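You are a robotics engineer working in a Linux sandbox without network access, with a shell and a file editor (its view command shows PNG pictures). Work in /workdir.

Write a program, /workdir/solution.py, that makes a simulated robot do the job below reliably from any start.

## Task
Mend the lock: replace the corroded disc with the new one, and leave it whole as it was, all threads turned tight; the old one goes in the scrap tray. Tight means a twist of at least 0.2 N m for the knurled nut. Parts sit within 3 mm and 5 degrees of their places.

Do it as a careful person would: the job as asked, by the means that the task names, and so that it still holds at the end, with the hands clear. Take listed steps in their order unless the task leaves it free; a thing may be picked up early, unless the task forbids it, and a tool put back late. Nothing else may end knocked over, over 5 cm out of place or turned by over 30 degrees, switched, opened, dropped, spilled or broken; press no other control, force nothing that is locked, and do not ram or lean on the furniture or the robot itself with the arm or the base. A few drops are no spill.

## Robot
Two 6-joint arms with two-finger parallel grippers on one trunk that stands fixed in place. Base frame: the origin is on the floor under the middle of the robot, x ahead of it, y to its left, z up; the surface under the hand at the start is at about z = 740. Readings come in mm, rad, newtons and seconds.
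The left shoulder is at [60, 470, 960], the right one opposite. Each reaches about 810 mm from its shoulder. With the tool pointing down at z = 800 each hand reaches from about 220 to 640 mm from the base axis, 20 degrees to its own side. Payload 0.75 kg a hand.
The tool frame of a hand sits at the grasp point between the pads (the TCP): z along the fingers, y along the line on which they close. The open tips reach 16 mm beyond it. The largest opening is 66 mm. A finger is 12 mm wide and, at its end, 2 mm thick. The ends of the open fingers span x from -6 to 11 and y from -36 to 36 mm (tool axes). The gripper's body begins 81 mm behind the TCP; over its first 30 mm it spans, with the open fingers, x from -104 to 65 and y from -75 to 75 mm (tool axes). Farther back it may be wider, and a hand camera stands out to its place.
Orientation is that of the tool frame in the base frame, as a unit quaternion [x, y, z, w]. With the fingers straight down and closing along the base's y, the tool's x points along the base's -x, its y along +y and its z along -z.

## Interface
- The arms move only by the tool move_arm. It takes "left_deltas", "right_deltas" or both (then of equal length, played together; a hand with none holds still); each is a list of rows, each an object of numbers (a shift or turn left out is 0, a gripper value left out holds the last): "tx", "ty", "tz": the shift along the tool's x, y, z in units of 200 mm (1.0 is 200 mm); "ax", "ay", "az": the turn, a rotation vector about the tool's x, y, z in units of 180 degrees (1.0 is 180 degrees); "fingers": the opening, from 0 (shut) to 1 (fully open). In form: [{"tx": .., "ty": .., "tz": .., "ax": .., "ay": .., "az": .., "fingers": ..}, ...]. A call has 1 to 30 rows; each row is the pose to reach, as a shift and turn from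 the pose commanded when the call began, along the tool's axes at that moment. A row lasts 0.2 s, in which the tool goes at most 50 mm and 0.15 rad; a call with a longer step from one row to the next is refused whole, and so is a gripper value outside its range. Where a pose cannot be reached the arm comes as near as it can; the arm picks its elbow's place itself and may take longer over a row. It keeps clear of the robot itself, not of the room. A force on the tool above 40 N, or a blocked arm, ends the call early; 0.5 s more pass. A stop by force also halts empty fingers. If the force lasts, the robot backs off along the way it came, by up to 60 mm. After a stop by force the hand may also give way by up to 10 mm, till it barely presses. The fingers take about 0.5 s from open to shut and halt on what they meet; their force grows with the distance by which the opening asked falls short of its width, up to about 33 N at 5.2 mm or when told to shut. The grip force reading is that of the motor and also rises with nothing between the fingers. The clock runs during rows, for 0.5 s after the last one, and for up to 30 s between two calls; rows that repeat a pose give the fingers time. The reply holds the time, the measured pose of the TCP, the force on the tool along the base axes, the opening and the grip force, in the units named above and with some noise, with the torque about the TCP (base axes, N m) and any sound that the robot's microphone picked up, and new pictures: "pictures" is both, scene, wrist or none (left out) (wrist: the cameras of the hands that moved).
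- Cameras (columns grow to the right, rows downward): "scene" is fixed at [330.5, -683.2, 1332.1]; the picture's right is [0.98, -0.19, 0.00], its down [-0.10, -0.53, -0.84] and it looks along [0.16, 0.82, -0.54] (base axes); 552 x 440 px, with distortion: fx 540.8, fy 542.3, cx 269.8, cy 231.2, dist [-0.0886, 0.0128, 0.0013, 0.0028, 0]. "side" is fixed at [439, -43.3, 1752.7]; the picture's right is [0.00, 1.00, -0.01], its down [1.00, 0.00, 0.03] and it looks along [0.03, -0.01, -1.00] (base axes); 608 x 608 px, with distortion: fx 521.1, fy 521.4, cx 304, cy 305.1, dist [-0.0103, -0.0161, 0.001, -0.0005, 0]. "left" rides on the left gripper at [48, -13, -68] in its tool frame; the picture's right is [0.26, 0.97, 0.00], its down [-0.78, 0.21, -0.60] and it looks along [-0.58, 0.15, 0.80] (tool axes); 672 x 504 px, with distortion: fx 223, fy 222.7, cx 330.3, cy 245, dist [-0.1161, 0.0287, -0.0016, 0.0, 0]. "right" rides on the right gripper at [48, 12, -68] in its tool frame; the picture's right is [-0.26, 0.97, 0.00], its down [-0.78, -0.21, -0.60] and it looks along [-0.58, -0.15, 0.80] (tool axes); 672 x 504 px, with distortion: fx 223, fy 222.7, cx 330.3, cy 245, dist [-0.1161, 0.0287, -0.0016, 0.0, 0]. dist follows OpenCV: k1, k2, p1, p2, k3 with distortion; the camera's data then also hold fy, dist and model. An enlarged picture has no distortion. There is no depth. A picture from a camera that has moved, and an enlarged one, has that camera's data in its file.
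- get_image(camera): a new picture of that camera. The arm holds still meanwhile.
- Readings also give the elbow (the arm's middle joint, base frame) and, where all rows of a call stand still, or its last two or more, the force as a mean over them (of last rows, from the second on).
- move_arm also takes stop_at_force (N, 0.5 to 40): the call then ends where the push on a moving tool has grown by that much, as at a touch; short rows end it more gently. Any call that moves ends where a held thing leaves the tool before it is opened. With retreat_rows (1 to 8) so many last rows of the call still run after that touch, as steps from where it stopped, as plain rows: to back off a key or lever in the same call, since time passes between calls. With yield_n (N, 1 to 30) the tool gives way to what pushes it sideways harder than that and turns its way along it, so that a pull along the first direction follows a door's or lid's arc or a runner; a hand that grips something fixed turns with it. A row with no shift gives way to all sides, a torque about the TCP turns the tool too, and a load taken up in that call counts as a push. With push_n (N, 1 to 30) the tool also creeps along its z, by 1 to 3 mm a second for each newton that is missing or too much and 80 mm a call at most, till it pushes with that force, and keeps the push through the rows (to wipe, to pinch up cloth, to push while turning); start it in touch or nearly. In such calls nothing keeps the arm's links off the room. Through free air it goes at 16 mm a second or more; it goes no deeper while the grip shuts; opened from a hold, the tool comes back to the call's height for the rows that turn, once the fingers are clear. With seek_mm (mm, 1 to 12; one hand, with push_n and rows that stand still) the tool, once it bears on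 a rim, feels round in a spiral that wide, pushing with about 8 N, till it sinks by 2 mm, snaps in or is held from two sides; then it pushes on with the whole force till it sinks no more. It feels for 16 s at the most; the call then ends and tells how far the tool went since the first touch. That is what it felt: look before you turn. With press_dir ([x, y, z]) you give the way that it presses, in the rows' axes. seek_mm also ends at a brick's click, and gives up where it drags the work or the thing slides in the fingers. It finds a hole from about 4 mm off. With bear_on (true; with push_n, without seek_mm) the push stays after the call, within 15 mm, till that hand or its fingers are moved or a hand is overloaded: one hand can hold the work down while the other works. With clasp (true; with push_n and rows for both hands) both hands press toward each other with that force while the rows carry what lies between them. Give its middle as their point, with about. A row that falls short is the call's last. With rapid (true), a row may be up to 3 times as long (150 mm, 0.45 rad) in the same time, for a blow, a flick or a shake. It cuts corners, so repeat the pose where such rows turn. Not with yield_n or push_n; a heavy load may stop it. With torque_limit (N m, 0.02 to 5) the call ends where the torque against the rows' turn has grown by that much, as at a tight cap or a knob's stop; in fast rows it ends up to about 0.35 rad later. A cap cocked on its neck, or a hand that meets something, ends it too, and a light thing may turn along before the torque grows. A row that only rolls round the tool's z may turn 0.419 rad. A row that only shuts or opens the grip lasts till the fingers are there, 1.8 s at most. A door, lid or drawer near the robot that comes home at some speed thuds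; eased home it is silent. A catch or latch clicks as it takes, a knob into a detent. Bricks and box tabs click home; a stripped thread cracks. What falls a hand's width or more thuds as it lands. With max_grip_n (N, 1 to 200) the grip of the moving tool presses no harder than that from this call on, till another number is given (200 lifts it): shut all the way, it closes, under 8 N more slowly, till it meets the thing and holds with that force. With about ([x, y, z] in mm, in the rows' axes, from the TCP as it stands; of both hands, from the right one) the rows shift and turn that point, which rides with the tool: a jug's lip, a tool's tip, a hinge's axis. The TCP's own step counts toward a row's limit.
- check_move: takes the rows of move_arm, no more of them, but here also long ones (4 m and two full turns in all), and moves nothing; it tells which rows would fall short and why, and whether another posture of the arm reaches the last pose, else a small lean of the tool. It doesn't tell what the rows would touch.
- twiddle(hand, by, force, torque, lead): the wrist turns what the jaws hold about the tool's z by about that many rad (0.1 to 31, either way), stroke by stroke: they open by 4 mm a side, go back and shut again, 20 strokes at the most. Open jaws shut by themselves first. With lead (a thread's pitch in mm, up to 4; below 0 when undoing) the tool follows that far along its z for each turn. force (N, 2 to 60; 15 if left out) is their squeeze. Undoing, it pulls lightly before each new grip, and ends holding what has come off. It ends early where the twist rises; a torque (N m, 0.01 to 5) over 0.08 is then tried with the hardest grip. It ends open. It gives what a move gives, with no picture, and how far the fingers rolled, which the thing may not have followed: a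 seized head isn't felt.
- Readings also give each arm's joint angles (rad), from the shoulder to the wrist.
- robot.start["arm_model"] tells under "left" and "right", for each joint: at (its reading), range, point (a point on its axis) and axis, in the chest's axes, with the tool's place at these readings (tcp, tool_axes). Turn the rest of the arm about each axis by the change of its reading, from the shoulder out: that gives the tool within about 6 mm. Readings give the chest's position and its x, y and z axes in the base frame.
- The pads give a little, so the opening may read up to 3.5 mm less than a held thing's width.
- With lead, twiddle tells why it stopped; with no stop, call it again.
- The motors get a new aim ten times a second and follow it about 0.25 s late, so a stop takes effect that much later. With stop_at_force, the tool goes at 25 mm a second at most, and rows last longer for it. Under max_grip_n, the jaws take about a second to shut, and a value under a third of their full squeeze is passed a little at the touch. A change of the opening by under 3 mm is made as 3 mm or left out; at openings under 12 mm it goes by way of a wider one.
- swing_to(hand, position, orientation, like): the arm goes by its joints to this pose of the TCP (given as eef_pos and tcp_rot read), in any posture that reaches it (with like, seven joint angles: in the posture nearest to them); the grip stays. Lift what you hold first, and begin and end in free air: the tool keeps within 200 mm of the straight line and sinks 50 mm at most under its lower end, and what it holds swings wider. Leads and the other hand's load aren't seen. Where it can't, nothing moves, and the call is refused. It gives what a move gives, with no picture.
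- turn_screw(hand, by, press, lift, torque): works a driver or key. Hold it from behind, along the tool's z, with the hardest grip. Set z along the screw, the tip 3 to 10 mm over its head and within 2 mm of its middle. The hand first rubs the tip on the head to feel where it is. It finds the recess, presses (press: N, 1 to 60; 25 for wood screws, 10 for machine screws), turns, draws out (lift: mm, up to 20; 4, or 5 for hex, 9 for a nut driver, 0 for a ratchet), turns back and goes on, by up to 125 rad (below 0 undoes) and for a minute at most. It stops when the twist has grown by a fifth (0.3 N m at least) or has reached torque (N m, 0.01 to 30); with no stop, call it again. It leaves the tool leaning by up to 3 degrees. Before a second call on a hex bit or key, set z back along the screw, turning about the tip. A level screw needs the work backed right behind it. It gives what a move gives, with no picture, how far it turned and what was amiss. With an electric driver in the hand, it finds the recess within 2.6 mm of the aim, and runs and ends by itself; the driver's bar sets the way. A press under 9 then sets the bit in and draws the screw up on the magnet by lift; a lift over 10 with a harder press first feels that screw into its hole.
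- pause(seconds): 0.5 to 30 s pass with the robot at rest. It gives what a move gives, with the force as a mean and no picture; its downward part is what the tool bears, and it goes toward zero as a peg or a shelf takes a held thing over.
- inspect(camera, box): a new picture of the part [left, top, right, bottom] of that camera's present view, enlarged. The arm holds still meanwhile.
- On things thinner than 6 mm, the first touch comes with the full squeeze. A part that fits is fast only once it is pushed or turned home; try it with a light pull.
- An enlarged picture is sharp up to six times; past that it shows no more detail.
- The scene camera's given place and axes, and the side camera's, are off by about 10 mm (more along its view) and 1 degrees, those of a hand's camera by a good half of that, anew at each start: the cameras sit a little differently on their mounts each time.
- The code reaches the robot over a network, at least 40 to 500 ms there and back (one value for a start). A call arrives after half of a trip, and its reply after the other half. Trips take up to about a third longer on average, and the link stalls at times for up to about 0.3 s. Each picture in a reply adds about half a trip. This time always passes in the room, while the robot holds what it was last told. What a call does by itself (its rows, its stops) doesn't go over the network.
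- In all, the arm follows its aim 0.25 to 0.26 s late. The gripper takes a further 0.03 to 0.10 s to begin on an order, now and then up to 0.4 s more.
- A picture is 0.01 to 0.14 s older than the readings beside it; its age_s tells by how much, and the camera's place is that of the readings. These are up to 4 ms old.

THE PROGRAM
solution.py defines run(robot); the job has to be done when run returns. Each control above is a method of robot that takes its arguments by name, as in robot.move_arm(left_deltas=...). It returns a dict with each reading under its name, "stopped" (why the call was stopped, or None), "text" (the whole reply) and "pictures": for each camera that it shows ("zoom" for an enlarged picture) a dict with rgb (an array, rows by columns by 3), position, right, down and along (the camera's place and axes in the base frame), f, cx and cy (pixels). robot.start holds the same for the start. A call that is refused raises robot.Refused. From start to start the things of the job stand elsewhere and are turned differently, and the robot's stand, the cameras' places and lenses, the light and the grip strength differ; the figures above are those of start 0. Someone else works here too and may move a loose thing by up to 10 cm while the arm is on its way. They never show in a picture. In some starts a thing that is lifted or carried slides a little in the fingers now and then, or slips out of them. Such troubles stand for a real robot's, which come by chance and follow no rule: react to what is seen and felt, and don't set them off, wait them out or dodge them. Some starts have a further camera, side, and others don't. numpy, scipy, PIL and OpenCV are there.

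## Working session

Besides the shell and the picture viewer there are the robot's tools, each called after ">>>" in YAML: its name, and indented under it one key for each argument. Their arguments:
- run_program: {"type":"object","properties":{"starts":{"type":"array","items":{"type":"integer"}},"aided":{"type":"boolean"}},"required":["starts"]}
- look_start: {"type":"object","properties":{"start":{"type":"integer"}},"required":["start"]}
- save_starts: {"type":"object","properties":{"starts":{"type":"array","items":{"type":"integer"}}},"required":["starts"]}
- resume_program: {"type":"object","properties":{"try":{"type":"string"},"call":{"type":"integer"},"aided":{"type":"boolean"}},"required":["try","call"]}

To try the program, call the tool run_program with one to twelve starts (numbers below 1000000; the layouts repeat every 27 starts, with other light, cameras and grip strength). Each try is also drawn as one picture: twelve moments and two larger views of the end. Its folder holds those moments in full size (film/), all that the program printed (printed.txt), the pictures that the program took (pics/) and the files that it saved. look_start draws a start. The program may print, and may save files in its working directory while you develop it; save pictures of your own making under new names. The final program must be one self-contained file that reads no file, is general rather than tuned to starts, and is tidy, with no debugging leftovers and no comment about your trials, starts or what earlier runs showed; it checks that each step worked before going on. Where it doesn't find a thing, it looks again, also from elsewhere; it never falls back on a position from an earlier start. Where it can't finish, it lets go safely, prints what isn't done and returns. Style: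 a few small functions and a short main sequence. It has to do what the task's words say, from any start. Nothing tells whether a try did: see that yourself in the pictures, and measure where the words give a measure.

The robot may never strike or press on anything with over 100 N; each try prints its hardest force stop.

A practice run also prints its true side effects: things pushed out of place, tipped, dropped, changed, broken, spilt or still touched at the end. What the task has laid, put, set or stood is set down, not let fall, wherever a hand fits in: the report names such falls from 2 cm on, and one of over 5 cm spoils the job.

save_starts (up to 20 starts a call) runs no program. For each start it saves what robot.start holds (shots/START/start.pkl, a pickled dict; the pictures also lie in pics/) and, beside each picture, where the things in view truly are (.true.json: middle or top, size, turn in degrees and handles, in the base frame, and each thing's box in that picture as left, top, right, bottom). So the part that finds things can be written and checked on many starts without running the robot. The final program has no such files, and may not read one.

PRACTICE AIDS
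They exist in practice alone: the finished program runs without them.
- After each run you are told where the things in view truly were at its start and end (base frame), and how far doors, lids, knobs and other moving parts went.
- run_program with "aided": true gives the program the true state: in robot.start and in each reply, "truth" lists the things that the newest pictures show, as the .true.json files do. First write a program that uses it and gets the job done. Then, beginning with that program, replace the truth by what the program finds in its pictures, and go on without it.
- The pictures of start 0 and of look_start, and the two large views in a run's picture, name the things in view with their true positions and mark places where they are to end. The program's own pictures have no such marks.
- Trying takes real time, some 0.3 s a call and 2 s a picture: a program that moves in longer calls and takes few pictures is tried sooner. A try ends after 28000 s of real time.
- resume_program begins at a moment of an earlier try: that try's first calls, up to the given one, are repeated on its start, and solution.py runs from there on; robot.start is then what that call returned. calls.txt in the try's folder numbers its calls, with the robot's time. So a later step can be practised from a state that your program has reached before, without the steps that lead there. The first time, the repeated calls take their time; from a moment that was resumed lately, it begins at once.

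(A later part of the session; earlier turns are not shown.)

View /workdir/v/a.png

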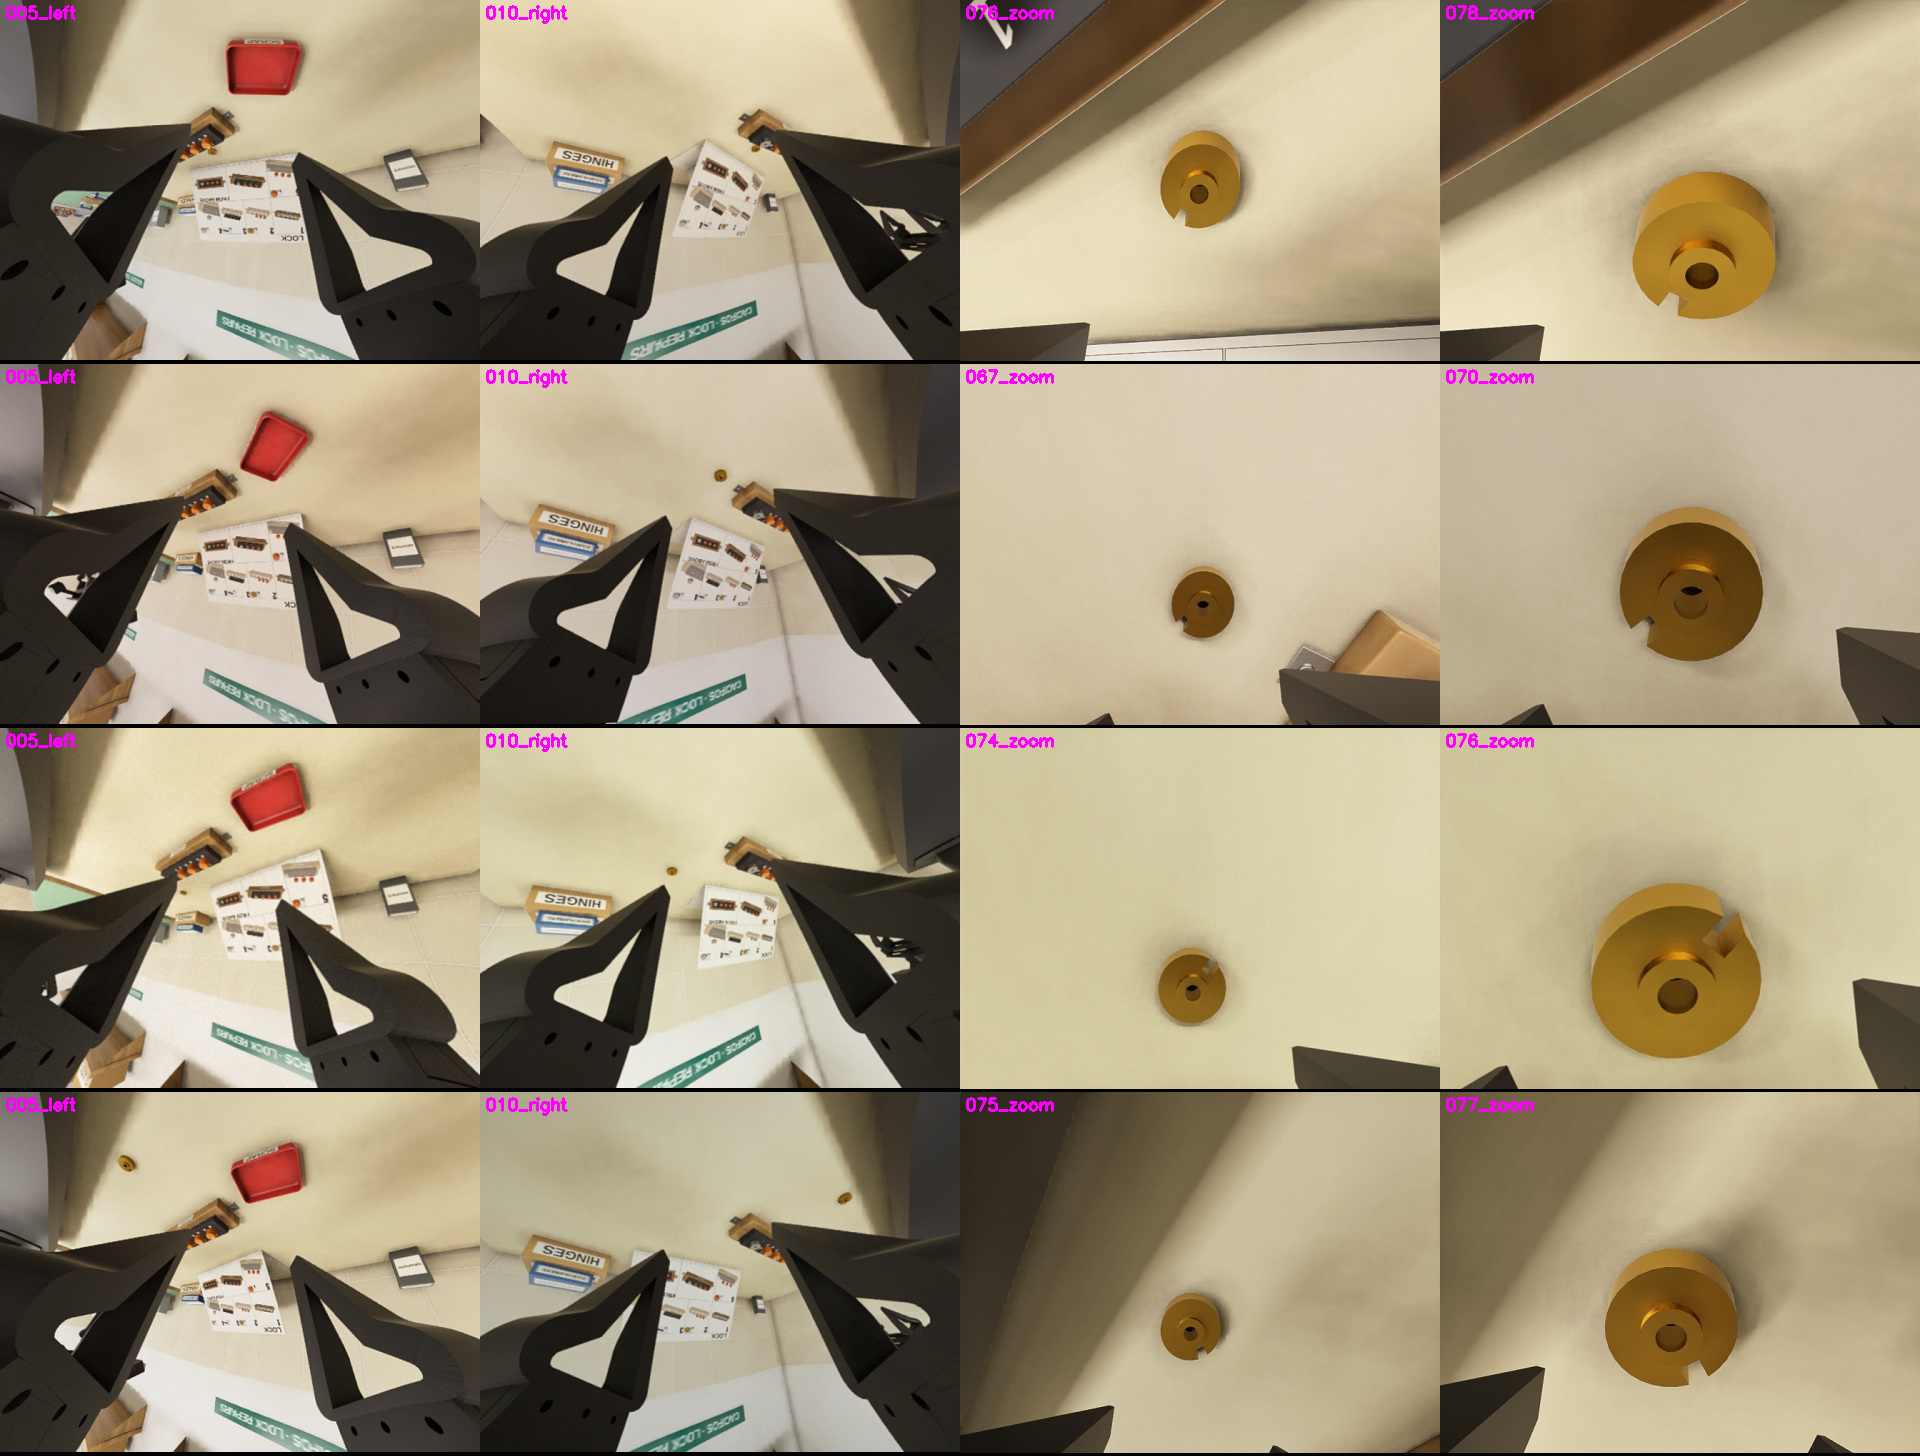

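```bash
cd /workdir; ls; ls src; cat mk.sh; cat src/geo.py src/edges.py
```

```text
an1.py
an10.py
an2.py
an3.py
an4.py
an5.py
an6.py
an7.py
an8.py
an9.py
dev.py
kin.py
list2.py
list_starts.py
mk.sh
mm.py
mont.py
pics
plot.py
runs
shots
solution.py
src
start0
v
chain.py
devlog.py
e0.py
e1.py
e2.py
e3.py
e4.py
e5.py
e6.py
e7.py
e8.py
e9.py
edges.py
exp_base.py
geo.py
hand.py
marks.py
#!/bin/bash
cd /workdir/src; cat $(for n in "$@"; do echo $n.py; done) > ../solution.py
import cv2
import numpy as np
from scipy.optimize import least_squares
from scipy.spatial import ConvexHull
from scipy.spatial.transform import Rotation

UP = np.array([0.0, 0.0, 1.0])


def pose(place=(0, 0, 0), axes=np.eye(3)):
    matrix = np.eye(4)
    matrix[:3, :3], matrix[:3, 3] = axes, place
    return matrix


def turn(vector):
    return Rotation.from_rotvec(vector).as_matrix()


def upright(place, yaw=0.0):
    return pose(place, turn(UP * yaw))


def nudge(step):
    return pose(step[:3], turn(step[3:6]))


def inverse(matrix):
    return np.linalg.inv(matrix)


def carried(matrix, points):
    return np.asarray(points, float) @ matrix[:3, :3].T + matrix[:3, 3]


def gap(start, end):
    """Shift and turn, along the room's axes, from one pose to another."""
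    twist = Rotation.from_matrix(end[:3, :3] @ start[:3, :3].T).as_rotvec()
    return np.r_[end[:3, 3] - start[:3, 3], twist]


def unit(vectors):
    return vectors / np.maximum(np.linalg.norm(vectors, axis=-1, keepdims=True), 1e-9)


class View:
    """A picture with its lens; points are given in the camera's frame."""

    def __init__(self, picture):
        self.rgb = np.asarray(picture["rgb"])
        self.focal = np.array([picture["f"], picture.get("fy", picture["f"])], float)
        self.centre = np.array([picture["cx"], picture["cy"]], float)
        self.dist = np.array(picture.get("dist", [0] * 5), float)
        axes = np.array([picture["right"], picture["down"], picture["along"]], float).T
        self.read = pose(picture["position"], Rotation.from_matrix(axes).as_matrix())
        self.size = np.array(self.rgb.shape[1::-1])
        self.tone = cv2.GaussianBlur(np.sqrt(self.rgb.astype(np.float32) + 8) * 16, (0, 0), 0.9)

    def pixels(self, points):
        flat = points[..., :2] / np.maximum(points[..., 2:], 1.0)
        x, y = flat[..., 0], flat[..., 1]
        k1, k2, p1, p2, _ = self.dist
        r2 = np.minimum(x * x + y * y, 9.0)
        radial = 1 + r2 * (k1 + k2 * r2)
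        bent = np.stack([x * radial + 2 * p1 * x * y + p2 * (r2 + 2 * x * x),
                         y * radial + 2 * p2 * x * y + p1 * (r2 + 2 * y * y)], -1)
        return bent * self.focal + self.centre

    def rays(self, pixels):
        pixels = np.asarray(pixels, float).reshape(-1, 2)
        rays = np.c_[(pixels - self.centre) / self.focal, np.ones(len(pixels))]
        for _ in range(20):
            rays[:, :2] += 0.8 * (pixels - self.pixels(rays * 100)) / self.focal
        return rays

    def shows(self, pixels, margin=2):
        return ((pixels > margin) & (pixels < self.size - 1 - margin)).all(-1)

    def sample(self, pixels, image=None):
        image = self.tone if image is None else image
        grid = pixels.reshape(-1, pixels.shape[-2], 2).astype(np.float32)
        found = cv2.remap(image, grid, None, cv2.INTER_LINEAR, borderMode=cv2.BORDER_REPLICATE)
        return found.reshape(pixels.shape[:-1] + image.shape[2:])


ANY, WARM, COOL, DARK, PALE = (0, 0), (1, 0), (-1, 0), (0, -1), (0, 1)


def line(start, end, spacing, cue):
    """Points along an edge: place, direction, and how the inside differs (warmth, brightness)."""
    length = np.linalg.norm(end - start)
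    count = max(1, round(length / spacing))
    share = (np.arange(count)[:, None] + 0.5) / count
    return np.c_[start + share * (end - start), np.tile([*(end - start) / length, *cue], (count, 1))]


class Solid:
    """A convex body. It hides what lies behind it and, given a cue, lends its outline to a fit."""

    def __init__(self, corners, cue=None, spacing=2.0, opaque=True):
        self.corners, self.cue, self.spacing, self.opaque = np.array(corners, float), cue, spacing, opaque
        hull = ConvexHull(self.corners)
        self.planes = np.unique(hull.equations.round(6), axis=0)
        self.facets = hull.equations
        self.seams = np.array([(a, b, *np.delete(hull.simplices[a], k))
                               for a, others in enumerate(hull.neighbors) for k, b in enumerate(others) if a < b])

    def outline(self, eye):
        facing = self.facets[:, :3] @ eye + self.facets[:, 3] > 0
        edges = [np.zeros((0, 8))]
        for _, _, i, j in self.seams[facing[self.seams[:, 0]] != facing[self.seams[:, 1]]]:
            a, b = self.corners[i], self.corners[j]
            if np.cross(a - eye, b - eye) @ (self.corners.mean(0) - eye) < 0:
                a, b = b, a
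            edges.append(line(a, b, self.spacing, self.cue))
        return np.vstack(edges)

    def hides(self, eye, points):
        slope = (points - eye) @ self.planes[:, :3].T
        cross = -(self.planes[:, :3] @ eye + self.planes[:, 3]) / np.where(np.abs(slope) < 1e-9, 1e-9, slope)
        enter = np.where(slope < 0, cross, 0).max(1)
        leave = np.where(slope >= 0, cross, np.inf).min(1)
        return (enter < leave) & (enter < 1 - 0.3 / np.linalg.norm(points - eye, axis=1))


def block(half_x, half_y, *levels):
    """Corners of a box; a level is a height, or a height and how far the sides are drawn in there."""
    levels = [level if np.ndim(level) else (level, 0) for level in levels]
    return [(a * (half_x - inset), b * (half_y - inset), z) for a in (-1, 1) for b in (-1, 1) for z, inset in levels]


def drum(*rings, y=0.0, count=40):
    """Corners of a turned part from its rings (radius, height)."""
    angles = np.arange(count) * 2 * np.pi / count
    return [(r * np.cos(a), y + r * np.sin(a), z) for r, z in rings for a in angles]


def hidden(points, others):
    """Which points (camera's frame) lie behind other things, each given as (solids, pose)."""
    blocked = np.zeros(len(points), bool)
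    for solids, seen in others:
        back = inverse(seen)
        for solid in solids:
            if solid.opaque:
                blocked |= solid.hides(back[:3, 3], carried(back, points))
    return blocked


def outline(solids, seen, others=()):
    """The edges of a thing that show in this pose, in the thing's frame."""
    eye = inverse(seen)[:3, 3]
    edges = []
    for solid in solids:
        if solid.cue is not None:
            own = solid.outline(eye)
            rest = [([other for other in solids if other is not solid], seen), *others]
            points = carried(seen, own[:, :3])
            edges.append(own[~hidden(points, rest) & (points[:, 2] > 10)])
    return np.vstack(edges)


def across(view, seen, edges):
    """Where edges lie in the picture, and the direction out of the thing."""
    spots = view.pixels(carried(seen, edges[:, :3]))
    along = unit(view.pixels(carried(seen, edges[:, :3] + 0.1 * edges[:, 3:6])) - spots)
    return spots, along[:, ::-1] * [1, -1]


def agreement(inner, outer, cues):
    """From -1 to 1: how well the colours on the two sides of edges differ in the way of their cues."""
    def traits(tone):
        return np.stack([(tone[..., 0] - tone[..., 2]) / tone.sum(-1) * 25, np.log(tone.sum(-1)) * 5], -1)

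    change = traits(inner) - traits(outer)
    told = np.abs(cues).sum(-1) > 0
    return np.clip(np.where(told, (change * cues).sum(-1), np.abs(change).sum(-1)), -1, 1)


def edge_offsets(view, spots, normals, cues, reach):
    """How far out from each spot the nearest edge of the right kind lies, and how clear it is."""
    steps = np.arange(-reach - 3, reach + 4.0)
    tracks = spots[:, None] + steps[None, :, None] * normals[:, None]
    sideways = normals[:, None, ::-1] * [1, -1]
    profile = sum(view.sample(tracks + k * sideways) for k in (-2.0, 0.0, 2.0)) / 3
    change = np.linalg.norm(profile[:, 3:-1] - profile[:, 1:-3], axis=2) / 2
    before, here, after = change[:, :-2], change[:, 1:-1], change[:, 2:]
    clear = np.maximum(agreement(profile[:, :-6], profile[:, 6:], cues[:, None]), 0) * np.minimum(here / 5, 1)
    clear *= (here >= before) & (here > after) & (clear > 0.15)
    best = (clear * here ** 0.25 * np.exp(-(steps[3:-3] / reach) ** 2)).argmax(1)
    a, b, c, clear = (values[np.arange(len(spots)), best] for values in (before, here, after, clear))
    return steps[3:-3][best] + np.clip(0.5 * (a - c) / np.minimum(a - 2 * b + c, -1e-6), -0.5, 0.5), clear


def edge_matches(view, seen, edges, reach):
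    """Rows of: point on the thing, pixel that it should lie on, direction in which that counts, trust."""
    spots, normals = across(view, seen, edges)
    shown = view.shows(spots, 5)
    if not shown.any():
        return np.zeros((0, 8))
    edges, spots, normals = edges[shown], spots[shown], normals[shown]
    offsets, clear = edge_offsets(view, spots, normals, edges[:, 6:], reach)
    return np.c_[edges[:, :3], spots + offsets[:, None] * normals, normals, clear]


def misses(view, seen, matches):
    return ((view.pixels(carried(seen, matches[:, :3])) - matches[:, 3:5]) * matches[:, 5:7]).sum(1)


def fit(view, start, match, leeway, reaches, pivot=(0, 0, 0)):
    """Move a thing's pose (in the camera's frame) till it lies on what match(pose, reach) finds.

    leeway says how far the start may be wrong (mm and rad, about the pivot, along the thing's axes).
    Returns the pose and the share of the thing's features that were found where they belong.
    """
    def moved(step):
        return start @ pose(pivot) @ nudge(step) @ pose(np.negative(pivot))

    step, share, firmness = np.zeros(6), 0.0, np.array(leeway, float) ** -2
    for reach in reaches:
        matches = match(moved(step), reach)
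        if len(matches) < 10:
            return start, 0.0
        miss, scale = misses(view, moved(step), matches), max(0.7, reach / 3)
        slopes = np.array([(misses(view, moved(step + probe), matches) - miss) / probe.max()
                           for probe in np.diag([1e-2] * 3 + [1e-4] * 3)]).T
        change = np.zeros(6)
        for widen in (3, 2, 1.5, 1, 1, 1, 1, 1):
            weight = matches[:, 7] / (1 + ((miss + slopes @ change) / (widen * scale)) ** 2) ** 2 / (2 * scale ** 2)
            change = -np.linalg.solve(slopes.T @ (slopes * weight[:, None]) + np.diag(firmness),
                                      slopes.T @ (weight * miss) + firmness * step)
        step = step + change
        share = np.mean((matches[:, 7] > 0) & (np.abs(misses(view, moved(step), matches)) < 1.5))
    return moved(step), share


def best_shift(view, start, edges, shifts, width):
    """The pose, of these shifts along the thing's axes, at which its edges agree best with the picture."""
    edges = edges[::1 + len(edges) // 200]
    _, normals = across(view, start, edges)
    spots = view.pixels(carried(start, edges[:, :3]) + (shifts @ start[:3, :3].T)[:, None])
    merit = agreement(view.sample(spots - width * normals), view.sample(spots + width * normals), edges[:, 6:])
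    merit = (merit * view.shows(spots)).mean(1)
    best = np.argsort(-merit)[:1]
    return start @ pose(shifts[best].mean(0)), merit[best[0]]


def lattice(reach, spacing):
    spans = [np.arange(-(r // spacing), r // spacing + 1) * spacing for r in reach]
    return np.stack(np.meshgrid(*spans, indexing="ij"), -1).reshape(-1, 3)
```

```bash
cd /workdir; cat src/marks.py src/chain.py src/hand.py src/devlog.py src/e0.py
```

```text
SPINDLES = (72.0, 26.0, -20.0)
STUD = -74.0
NUMERALS = np.array([(x, y + spindle, area) for spindle in SPINDLES for x, y, area in
                     ((18.9, 0.32, 14.0), (6.25, -17.05, 25.5), (-14.08, -11.8, 25.8), (-16.0, 9.2, 26.2))])


def flattened(view, seen, half_x, half_y, height, scale):
    """The picture as it would look from straight above, on a level plane of the thing."""
    x, y = np.meshgrid(np.arange(-half_x, half_x, 1 / scale), np.arange(-half_y, half_y, 1 / scale), indexing="ij")
    points = np.stack([x, y, np.full_like(x, height)], -1)
    spots = view.pixels(carried(seen, points))
    return view.sample(spots, view.rgb).astype(np.float32), points, view.shows(spots)


def numeral_matches(view, seen, height, others, reach):
    """Matches for the white numerals on the cover, whose top lies at this height."""
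    flat, points, shown = flattened(view, seen, 36, 110, height, 4)
    pale = flat.min(2)
    ground = cv2.morphologyEx(pale, cv2.MORPH_OPEN, np.ones((17, 17), np.uint8))
    peak = cv2.dilate(pale, np.ones((13, 13), np.uint8))
    ink = (pale > (ground + peak) / 2) & (peak > ground + 35) & (peak > 1.5 * ground) & shown
    _, _, stats, middles = cv2.connectedComponentsWithStats(ink.astype(np.uint8))
    middles, areas = middles[1:, ::-1] / 4 + points[0, 0, :2], stats[1:, 4] / 16
    patches = carried(seen, [(x + a, y + b, height) for x, y, _ in NUMERALS for a in (-4, 0, 4) for b in (-3, 0, 3)])
    clear = (~hidden(patches, others) & view.shows(view.pixels(patches), 4)).reshape(len(NUMERALS), -1).all(1)
    matches = []
    for x, y, area in NUMERALS[clear & (len(areas) > 0)]:
        away = np.linalg.norm(middles - (x, y), axis=1) + 99 * (np.abs(np.log(areas / area)) > 0.5)
        if away.min() < reach:
            spot = view.pixels(carried(seen, [*middles[away.argmin()], height]))
            matches += [(x, y, height, *spot, *direction, 12.0) for direction in np.eye(2)]
    return np.array(matches).reshape(-1, 8)


def finger_edges(opening):
    """The outline of both fingertips in the hand's frame, whose origin lies midway between the tips."""
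    edges = []
    for side in (-1, 1):
        near, far, outer = np.array([(5, 0, 0), (-4.9, 0, 0), (5, 1.55, 0)])
        corners = [far + [-6.4, 1.66, -18], far, near, outer, outer + [3.5, 8.0, -18]]
        corners = [(corner + [0, opening / 2 + 0.1, 0]) * [1, side, 1] for corner in corners]
        edges += [line(*(corners[k], corners[k + 1])[::side], 0.8, DARK) for k in (0, 1, 3)]
    return np.vstack(edges)


FINGERS = [Solid([(x, side * y, z) for z, xs, ys in ((1, (6, -6), (-0.7, 3)), (-74, (21, -33), (3, 38)))
                  for x in xs for y in ys]) for side in (-1, 1)]


def fingers_in_view(hand, opening):
    """The fingers as things that hide others; hand is the hand's pose in the camera's frame."""
    return [([finger], hand @ pose((0, side * opening / 2, 0))) for finger, side in zip(FINGERS, (-1, 1))]


class Chain:
    """The six moving joints of one arm."""
    MOVING = [0, 1, 3, 4, 5, 6]

    def __init__(self, model, chest):
        self.rest = np.array(model["at"])[self.MOVING]
        self.range = np.array(model["range"])[self.MOVING]
        self.points = carried(chest, np.array(model["point"])[self.MOVING])
        self.axes = unit(np.array(model["axis"])[self.MOVING]) @ chest[:3, :3].T
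        self.tool = chest @ pose(model["tcp"], Rotation.from_matrix(np.array(model["tool_axes"]).T).as_matrix())

    def frames(self, joints):
        links = [np.eye(4)]
        for point, axes in zip(self.points, turn(self.axes * (joints - self.rest)[:, None])):
            links.append(links[-1] @ pose(point - axes @ point, axes))
        return links

    def pose(self, joints):
        return self.frames(joints)[-1] @ self.tool

    def slopes(self, joints):
        """The tool's shift and turn for a turn of each joint, and the tool's pose."""
        links = self.frames(joints)
        tool = links[-1] @ self.tool
        axes = np.array([link[:3, :3] @ axis for link, axis in zip(links, self.axes)])
        points = np.array([carried(link, point) for link, point in zip(links, self.points)])
        return np.vstack([np.cross(axes, tool[:3, 3] - points).T, axes.T]), tool

    def solve(self, goal, near):
        """Joint angles for a pose of the tool, or None where it is out of reach."""
        joints = np.array(near, float)
        for _ in range(40):
            slopes, tool = self.slopes(joints)
            step = np.linalg.lstsq(slopes, gap(tool, goal), rcond=1e-9)[0]
            size = np.abs(step).max()
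            joints = np.clip(joints + step * min(1.0, 0.25 / (size + 1e-12)), *self.range.T)
            if size < 1e-6:
                return joints
        return None


def leaning(place, heading, lean):
    """Tool pose with the fingers down, their tips swung out toward the heading."""
    return pose(place, turn(UP * heading) @ turn([0, -lean, 0]) @ np.diag([-1.0, 1.0, -1.0]))


TIPS = pose((3.6, 0, 16))
ROW_KEYS = ("tx", "ty", "tz", "ax", "ay", "az")
FULL_OPENING = 66.0


class Trouble(Exception):
    """A step did not work."""


def between(start, end, share):
    step = gap(start, end) * share
    return pose(start[:3, 3] + step[:3], turn(step[3:]) @ start[:3, :3])


def raised(place, height):
    return pose(UP * height) @ place


class Hand:
    """One arm with its camera. Poses are those of the point between the fingertips, as it truly lies."""

    def __init__(self, robot, side):
        start = robot.start
        self.robot, self.side = robot, side
        self.chain = Chain(start["arm_model"][side], pose(start["chest position"], np.array(start["chest axes"]).T))
        self.chain.tool = self.chain.tool @ TIPS
        self.note(start)
        self.aim = self.joints.copy()
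        # How far a joint's aim has to lead it, backward and forward, to get it over its friction.
        self.lead = np.array([[-3, -41, -4, -7, -12, -7], [3, 5, 9, 6, 2, 6]]) / 1000
        self.given_mount = inverse(View(start["pictures"][side]).read) @ self.read
        self.mount = self.given_mount.copy()
        self.error = np.zeros(6)

    def note(self, reply):
        self.read = pose(reply[self.side + "_eef_pos"],
                         Rotation.from_quat(reply[self.side + "_tcp_rot"]).as_matrix()) @ TIPS
        coarse = np.array(reply[self.side + "_joint angles"])[Chain.MOVING]
        fine = self.chain.solve(self.read, coarse)
        self.joints = coarse if fine is None or np.abs(fine - coarse).max() > 0.05 else fine
        self.opening = reply[self.side + "_grip_width"]
        self.force = np.array(reply[self.side + "_force"])
        self.torque = np.array(reply[self.side + "_torque"])

    def swivel(self, place):
        """The turn about the vertical from straight ahead to where the arm points."""
        out = place[:3, 3] - 216 * place[:3, 2] - self.chain.points[0]
        return turn(UP * np.arctan2(out[1], out[0]))

    def truly(self, read):
        shift, twist = self.error.reshape(2, 3) @ self.swivel(read).T
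        return pose(read[:3, 3] + shift, turn(twist) @ read[:3, :3])

    def as_read(self, true):
        read = true
        for _ in range(3):
            shift, twist = self.error.reshape(2, 3) @ self.swivel(read).T
            read = pose(true[:3, 3] - shift, turn(-twist) @ true[:3, :3])
        return read

    def correct(self, true):
        self.error = (gap(self.read, true).reshape(2, 3) @ self.swivel(self.read)).ravel()

    @property
    def now(self):
        return self.truly(self.read)

    @property
    def eye(self):
        return self.now @ inverse(self.mount)

    def heading(self, point):
        out = np.asarray(point)[:2] - self.chain.points[0, :2]
        return np.arctan2(out[1], out[0])

    def send(self, aims, opening=None, **options):
        """Plays these joint aims, one a row. Returns why the robot stopped early, or None."""
        back = TIPS @ inverse(self.chain.pose(self.aim))
        rows = []
        for aim in aims:
            step = gap(np.eye(4), back @ self.chain.pose(aim) @ inverse(TIPS))
            rows.append(dict(zip(ROW_KEYS, (step / ([200] * 3 + [np.pi] * 3)).tolist())))
            if opening is not None:
                rows[-1]["fingers"] = min(1.0, opening / FULL_OPENING)
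        reply = self.robot.move_arm(**{self.side + "_deltas": rows}, **options)
        self.note(reply)
        self.aim = self.joints.copy() if reply["stopped"] else np.array(aims[-1])
        LOG(self, 'send', reply)  # DEV
        return reply["stopped"]

    def course(self, goals, pace):
        """Joint angles, one set a row, along straight lines through these poses."""
        course, start = [self.joints], self.now
        for goal in goals:
            step = gap(start, goal)
            rows = int(np.ceil(1.3 * max(np.linalg.norm(step[:3]) / pace, np.linalg.norm(step[3:]) / 0.09, 0.5)))
            for share in np.arange(1, rows + 1) / rows:
                eased = share - 0.6 * np.sin(2 * np.pi * share) / (2 * np.pi) if rows > 2 else share
                joints = self.chain.solve(self.as_read(between(start, goal, eased)), course[-1])
                if joints is None or joints[2] < 0.3:
                    raise Trouble(f"the {self.side} arm does not reach {goal[:3, 3].round()}")
                course.append(joints)
            start = goal
        return np.array(course)

    def move(self, *goals, pace=25.0, opening=None, free=True, **options):
        """Goes through these poses, leading each joint by its friction; free means that nothing is touched."""
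        course = self.course(goals, pace)
        lead, aims = np.clip(self.aim - self.joints, *self.lead), []
        for before, joints in zip(course, course[1:]):
            wanted = np.clip(lead + (joints - before) * 500 * np.diff(self.lead, axis=0)[0], *self.lead)
            if np.abs(wanted - lead)[1] > 0.02 or not aims:
                aims.append(before + lead + 0.75 * (wanted - lead))
            lead = wanted
            aims.append(joints + lead)
        for first in range(0, len(aims), 30):
            stopped = self.send(aims[first:first + 30], opening, **options)
            if stopped:
                return stopped
        if free:
            late = np.clip(course[-1] - self.joints, -0.012, 0.012)
            far = np.abs(course[-1] - course[0]) > 0.1
            for bound, other in (self.lead, self.lead[::-1]):
                pushed = late * (lead == bound)
                bound += 0.6 * pushed
                other += 0.3 * pushed * far
            self.lead[1] = np.maximum(self.lead[1], self.lead[0] + 0.002)
        return None

    def settle(self, goal, within=1.0, tries=5):
        """Corrects till the fingertips are this near the goal sideways, and about as near in height."""
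        for _ in range(tries):
            off = gap(self.now, goal)
            if np.linalg.norm(off * [1, 1, 0.5, 50, 50, 50]) < within:
                break
            self.move(goal, pace=10)

    def trim(self, goal, within=0.35):
        """Brings the fingertips over the goal by the wrist alone, which has little friction."""
        for _ in range(5):
            off = gap(self.now, goal)[[0, 1, 5]]
            if np.linalg.norm(off * [1, 1, 20]) < within:
                return
            step = np.r_[0, 0, 0, np.linalg.solve(self.chain.slopes(self.joints)[0][[0, 1, 5], 3:], off)]
            step = np.clip(step, -0.03, 0.03)
            lead = np.where(step > 0, np.maximum(self.lead[1], self.aim - self.joints),
                            np.minimum(self.lead[0], self.aim - self.joints))
            self.send([np.where(np.abs(step) > 0.0008, self.joints + step + lead, self.aim)])

    def grip(self, opening, **options):
        self.send([self.aim] * 3, opening, **options)

    def look(self, points=None, margin=20):
        """A picture from this hand, enlarged round these points of the room."""
        if points is None:
            reply = self.robot.get_image(camera=self.side)
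            view = View(reply["pictures"][self.side])
        else:
            whole = View(self.robot.start["pictures"][self.side])
            spots = np.clip(whole.pixels(carried(inverse(self.eye), points)), 0, whole.size)
            low, high = spots.min(0) - margin, spots.max(0) + margin
            half = whole.size * np.clip(((high - low) / whole.size).max(), 1 / 6, 0.62) / 2
            middle = np.clip((low + high) / 2, half, whole.size - half)
            reply = self.robot.inspect(camera=self.side, box=[int(v) for v in (*middle - half, *middle + half)])
            view = View(reply["pictures"]["zoom"])
        LOG(self, 'look', view)  # DEV
        return view

    def fingers(self):
        return fingers_in_view(self.mount, self.opening)

    def find_fingers(self):
        """Learns how the camera sits on the hand, from the fingertips in its picture."""
        edges = finger_edges(self.opening)
        view = self.look(carried(self.now, edges[:, :3]), 40)
        start, _ = best_shift(view, self.given_mount, edges, lattice((17, 14, 20), 1.5), 4)
        mount, share = fit(view, start, lambda seen, reach: edge_matches(view, seen, edges, reach),
                           [10] * 3 + [0.005] * 3, (8, 5, 3, 2))
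        if share > 0.8:
            self.mount = mount
        DRAW(view, mount, edge_matches(view, mount, edges, 2), f'fingers {share:.2f} {inverse(mount)[:3,3]}')  # DEV
        return share > 0.8
import pickle
np.set_printoptions(precision=2, suppress=True, linewidth=170)
RECORD=[]; COUNT={'calls':0,'draw':0}; VERBOSE=[False]
class Counting:
    def __init__(s,robot): s.r=robot; s.start=robot.start; s.Refused=robot.Refused; s.last=None
    def __getattr__(s,name):
        def call(**kw):
            COUNT['calls']+=1; s.last=getattr(s.r,name)(**kw); return s.last
        return call
def LOG(h,kind,x):
    e=dict(call=COUNT['calls'],kind=kind,side=h.side,aim=h.aim.copy(),joints=h.joints.copy(),read=h.read.copy(),now=h.now,lead=h.lead.copy(),mount=h.mount.copy(),opening=h.opening,force=h.force,torque=h.torque)
    if kind=='send':
        e['time']=x['time']; e['truth']=x.get('truth'); e['text']=x['text']
        if VERBOSE[0] or x['stopped']: print(f" [{COUNT['calls']}] {h.side[0]} t{x['time']} p",h.now[:3,3],'lead',np.round((h.aim-h.joints)*1e3),'F',h.force,'T',h.torque,'w',h.opening,x[h.side+'_grip_force'],x['stopped'] or '',file=OUT,flush=True)
    elif kind!='look': e['x']=x
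    RECORD.append(e)
OUT=open('dev.txt','w')
def SAY(*a): print(f"[{COUNT['calls']}]",*a,file=OUT,flush=True)
def DRAW(view,seen,m,label):
    im=view.rgb.copy(); 
    if len(m):
        ok=(m[:,7]>0)&(np.abs(misses(view,seen,m))<1.5)
        for p,o in zip(view.pixels(carried(seen,m[:,:3])),ok): cv2.circle(im,(int(p[0]*16),int(p[1]*16)),14,(0,255,0) if o else (255,0,0),-1,cv2.LINE_AA,4)
    cv2.putText(im,label,(5,im.shape[0]-8),0,0.5,(255,0,255),2); COUNT['draw']+=1
    cv2.imwrite(f"d{COUNT['calls']:04d}_{COUNT['draw']:03d}.jpg",im[:,:,::-1])
def DUMP(): pickle.dump(RECORD,open('log.pkl','wb'))
def RESTORE(robot,run,call,start):
    robot.start=pickle.load(open(f'/workdir/shots/{start}/start.pkl','rb')); COUNT['calls']=call
    hands=[Hand(robot,s) for s in ('left','right')]
    log=pickle.load(open(f'/workdir/runs/{run}/log.pkl','rb')); RECORD.extend(e for e in log if e['call']<=call)
    for h in hands:
        e=[e for e in RECORD if e['side']==h.side][-1]
        for k in ('aim','joints','read','lead','mount','opening'): setattr(h,k,e[k])
        h.correct(e['now'])
    return hands
def TRUE(robot,name,near=None):
    t=[t for t in (robot.last.get('truth') or []) if name in t['name'] and 'centre' in t]
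    if near is not None: t=sorted(t,key=lambda t:np.linalg.norm(np.array(t['centre'])-near))[:1]
    return [(t['name'],t['centre'],t['yaw'],t['tilt'],t['foot_top_z']) for t in t]
def knob(y,z=51): return Solid(drum((12.65,z),(12.65,z+10.5),(12.28,z+15.4),(11.8,z+16.3),y=y),WARM)
WOOD=Solid(block(41.3,124,0,29,(30,1)),WARM,3); COVERED=Solid(block(27,104,30,50),COOL,3)
NUTS=[Solid(drum((14,50),(14,64),y=STUD)),Solid(drum((14.1,63.99),(14.1,64),y=STUD),PALE,opaque=False)]
def sight(h,lock,S,y,coarse=False,numerals=True,extra=()):
    v=h.look(carried(lock,[(a,y+b,z) for a in(-45,45) for b in(-60,60) for z in (30,68)]),0); F=h.fingers()+list(extra); T=inverse(h.eye)@lock
    if coarse: T,m=best_shift(v,T,outline(S,T,F),lattice([21,21,15],1.5),4)
    def match(T,r): return np.vstack([edge_matches(v,T,outline(S,T,F),r)]+([numeral_matches(v,T,50,[(S[2:],T)]+F,5)] if numerals else []))
    T,sh=fit(v,T,match,[10]*3+[.06]*3 if coarse else [3]*3+[.015]*3,[14,10,6,4,3] if coarse else [10,6,4,3],(0,y,60))
    old=h.now; h.correct(lock@inverse(T)@h.mount); d=gap(old,h.now); SAY('sight',round(sh,2),d[:3],np.degrees(d[3:]),'err',h.error[:3],np.degrees(h.error[3:]),'at',carried(inverse(lock),h.now[:3,3]))
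    DRAW(v,T,match(T,3),f'{sh:.2f}')
def run(robot):
    robot=Counting(robot)
    try: main(robot)
    finally: DUMP()
```

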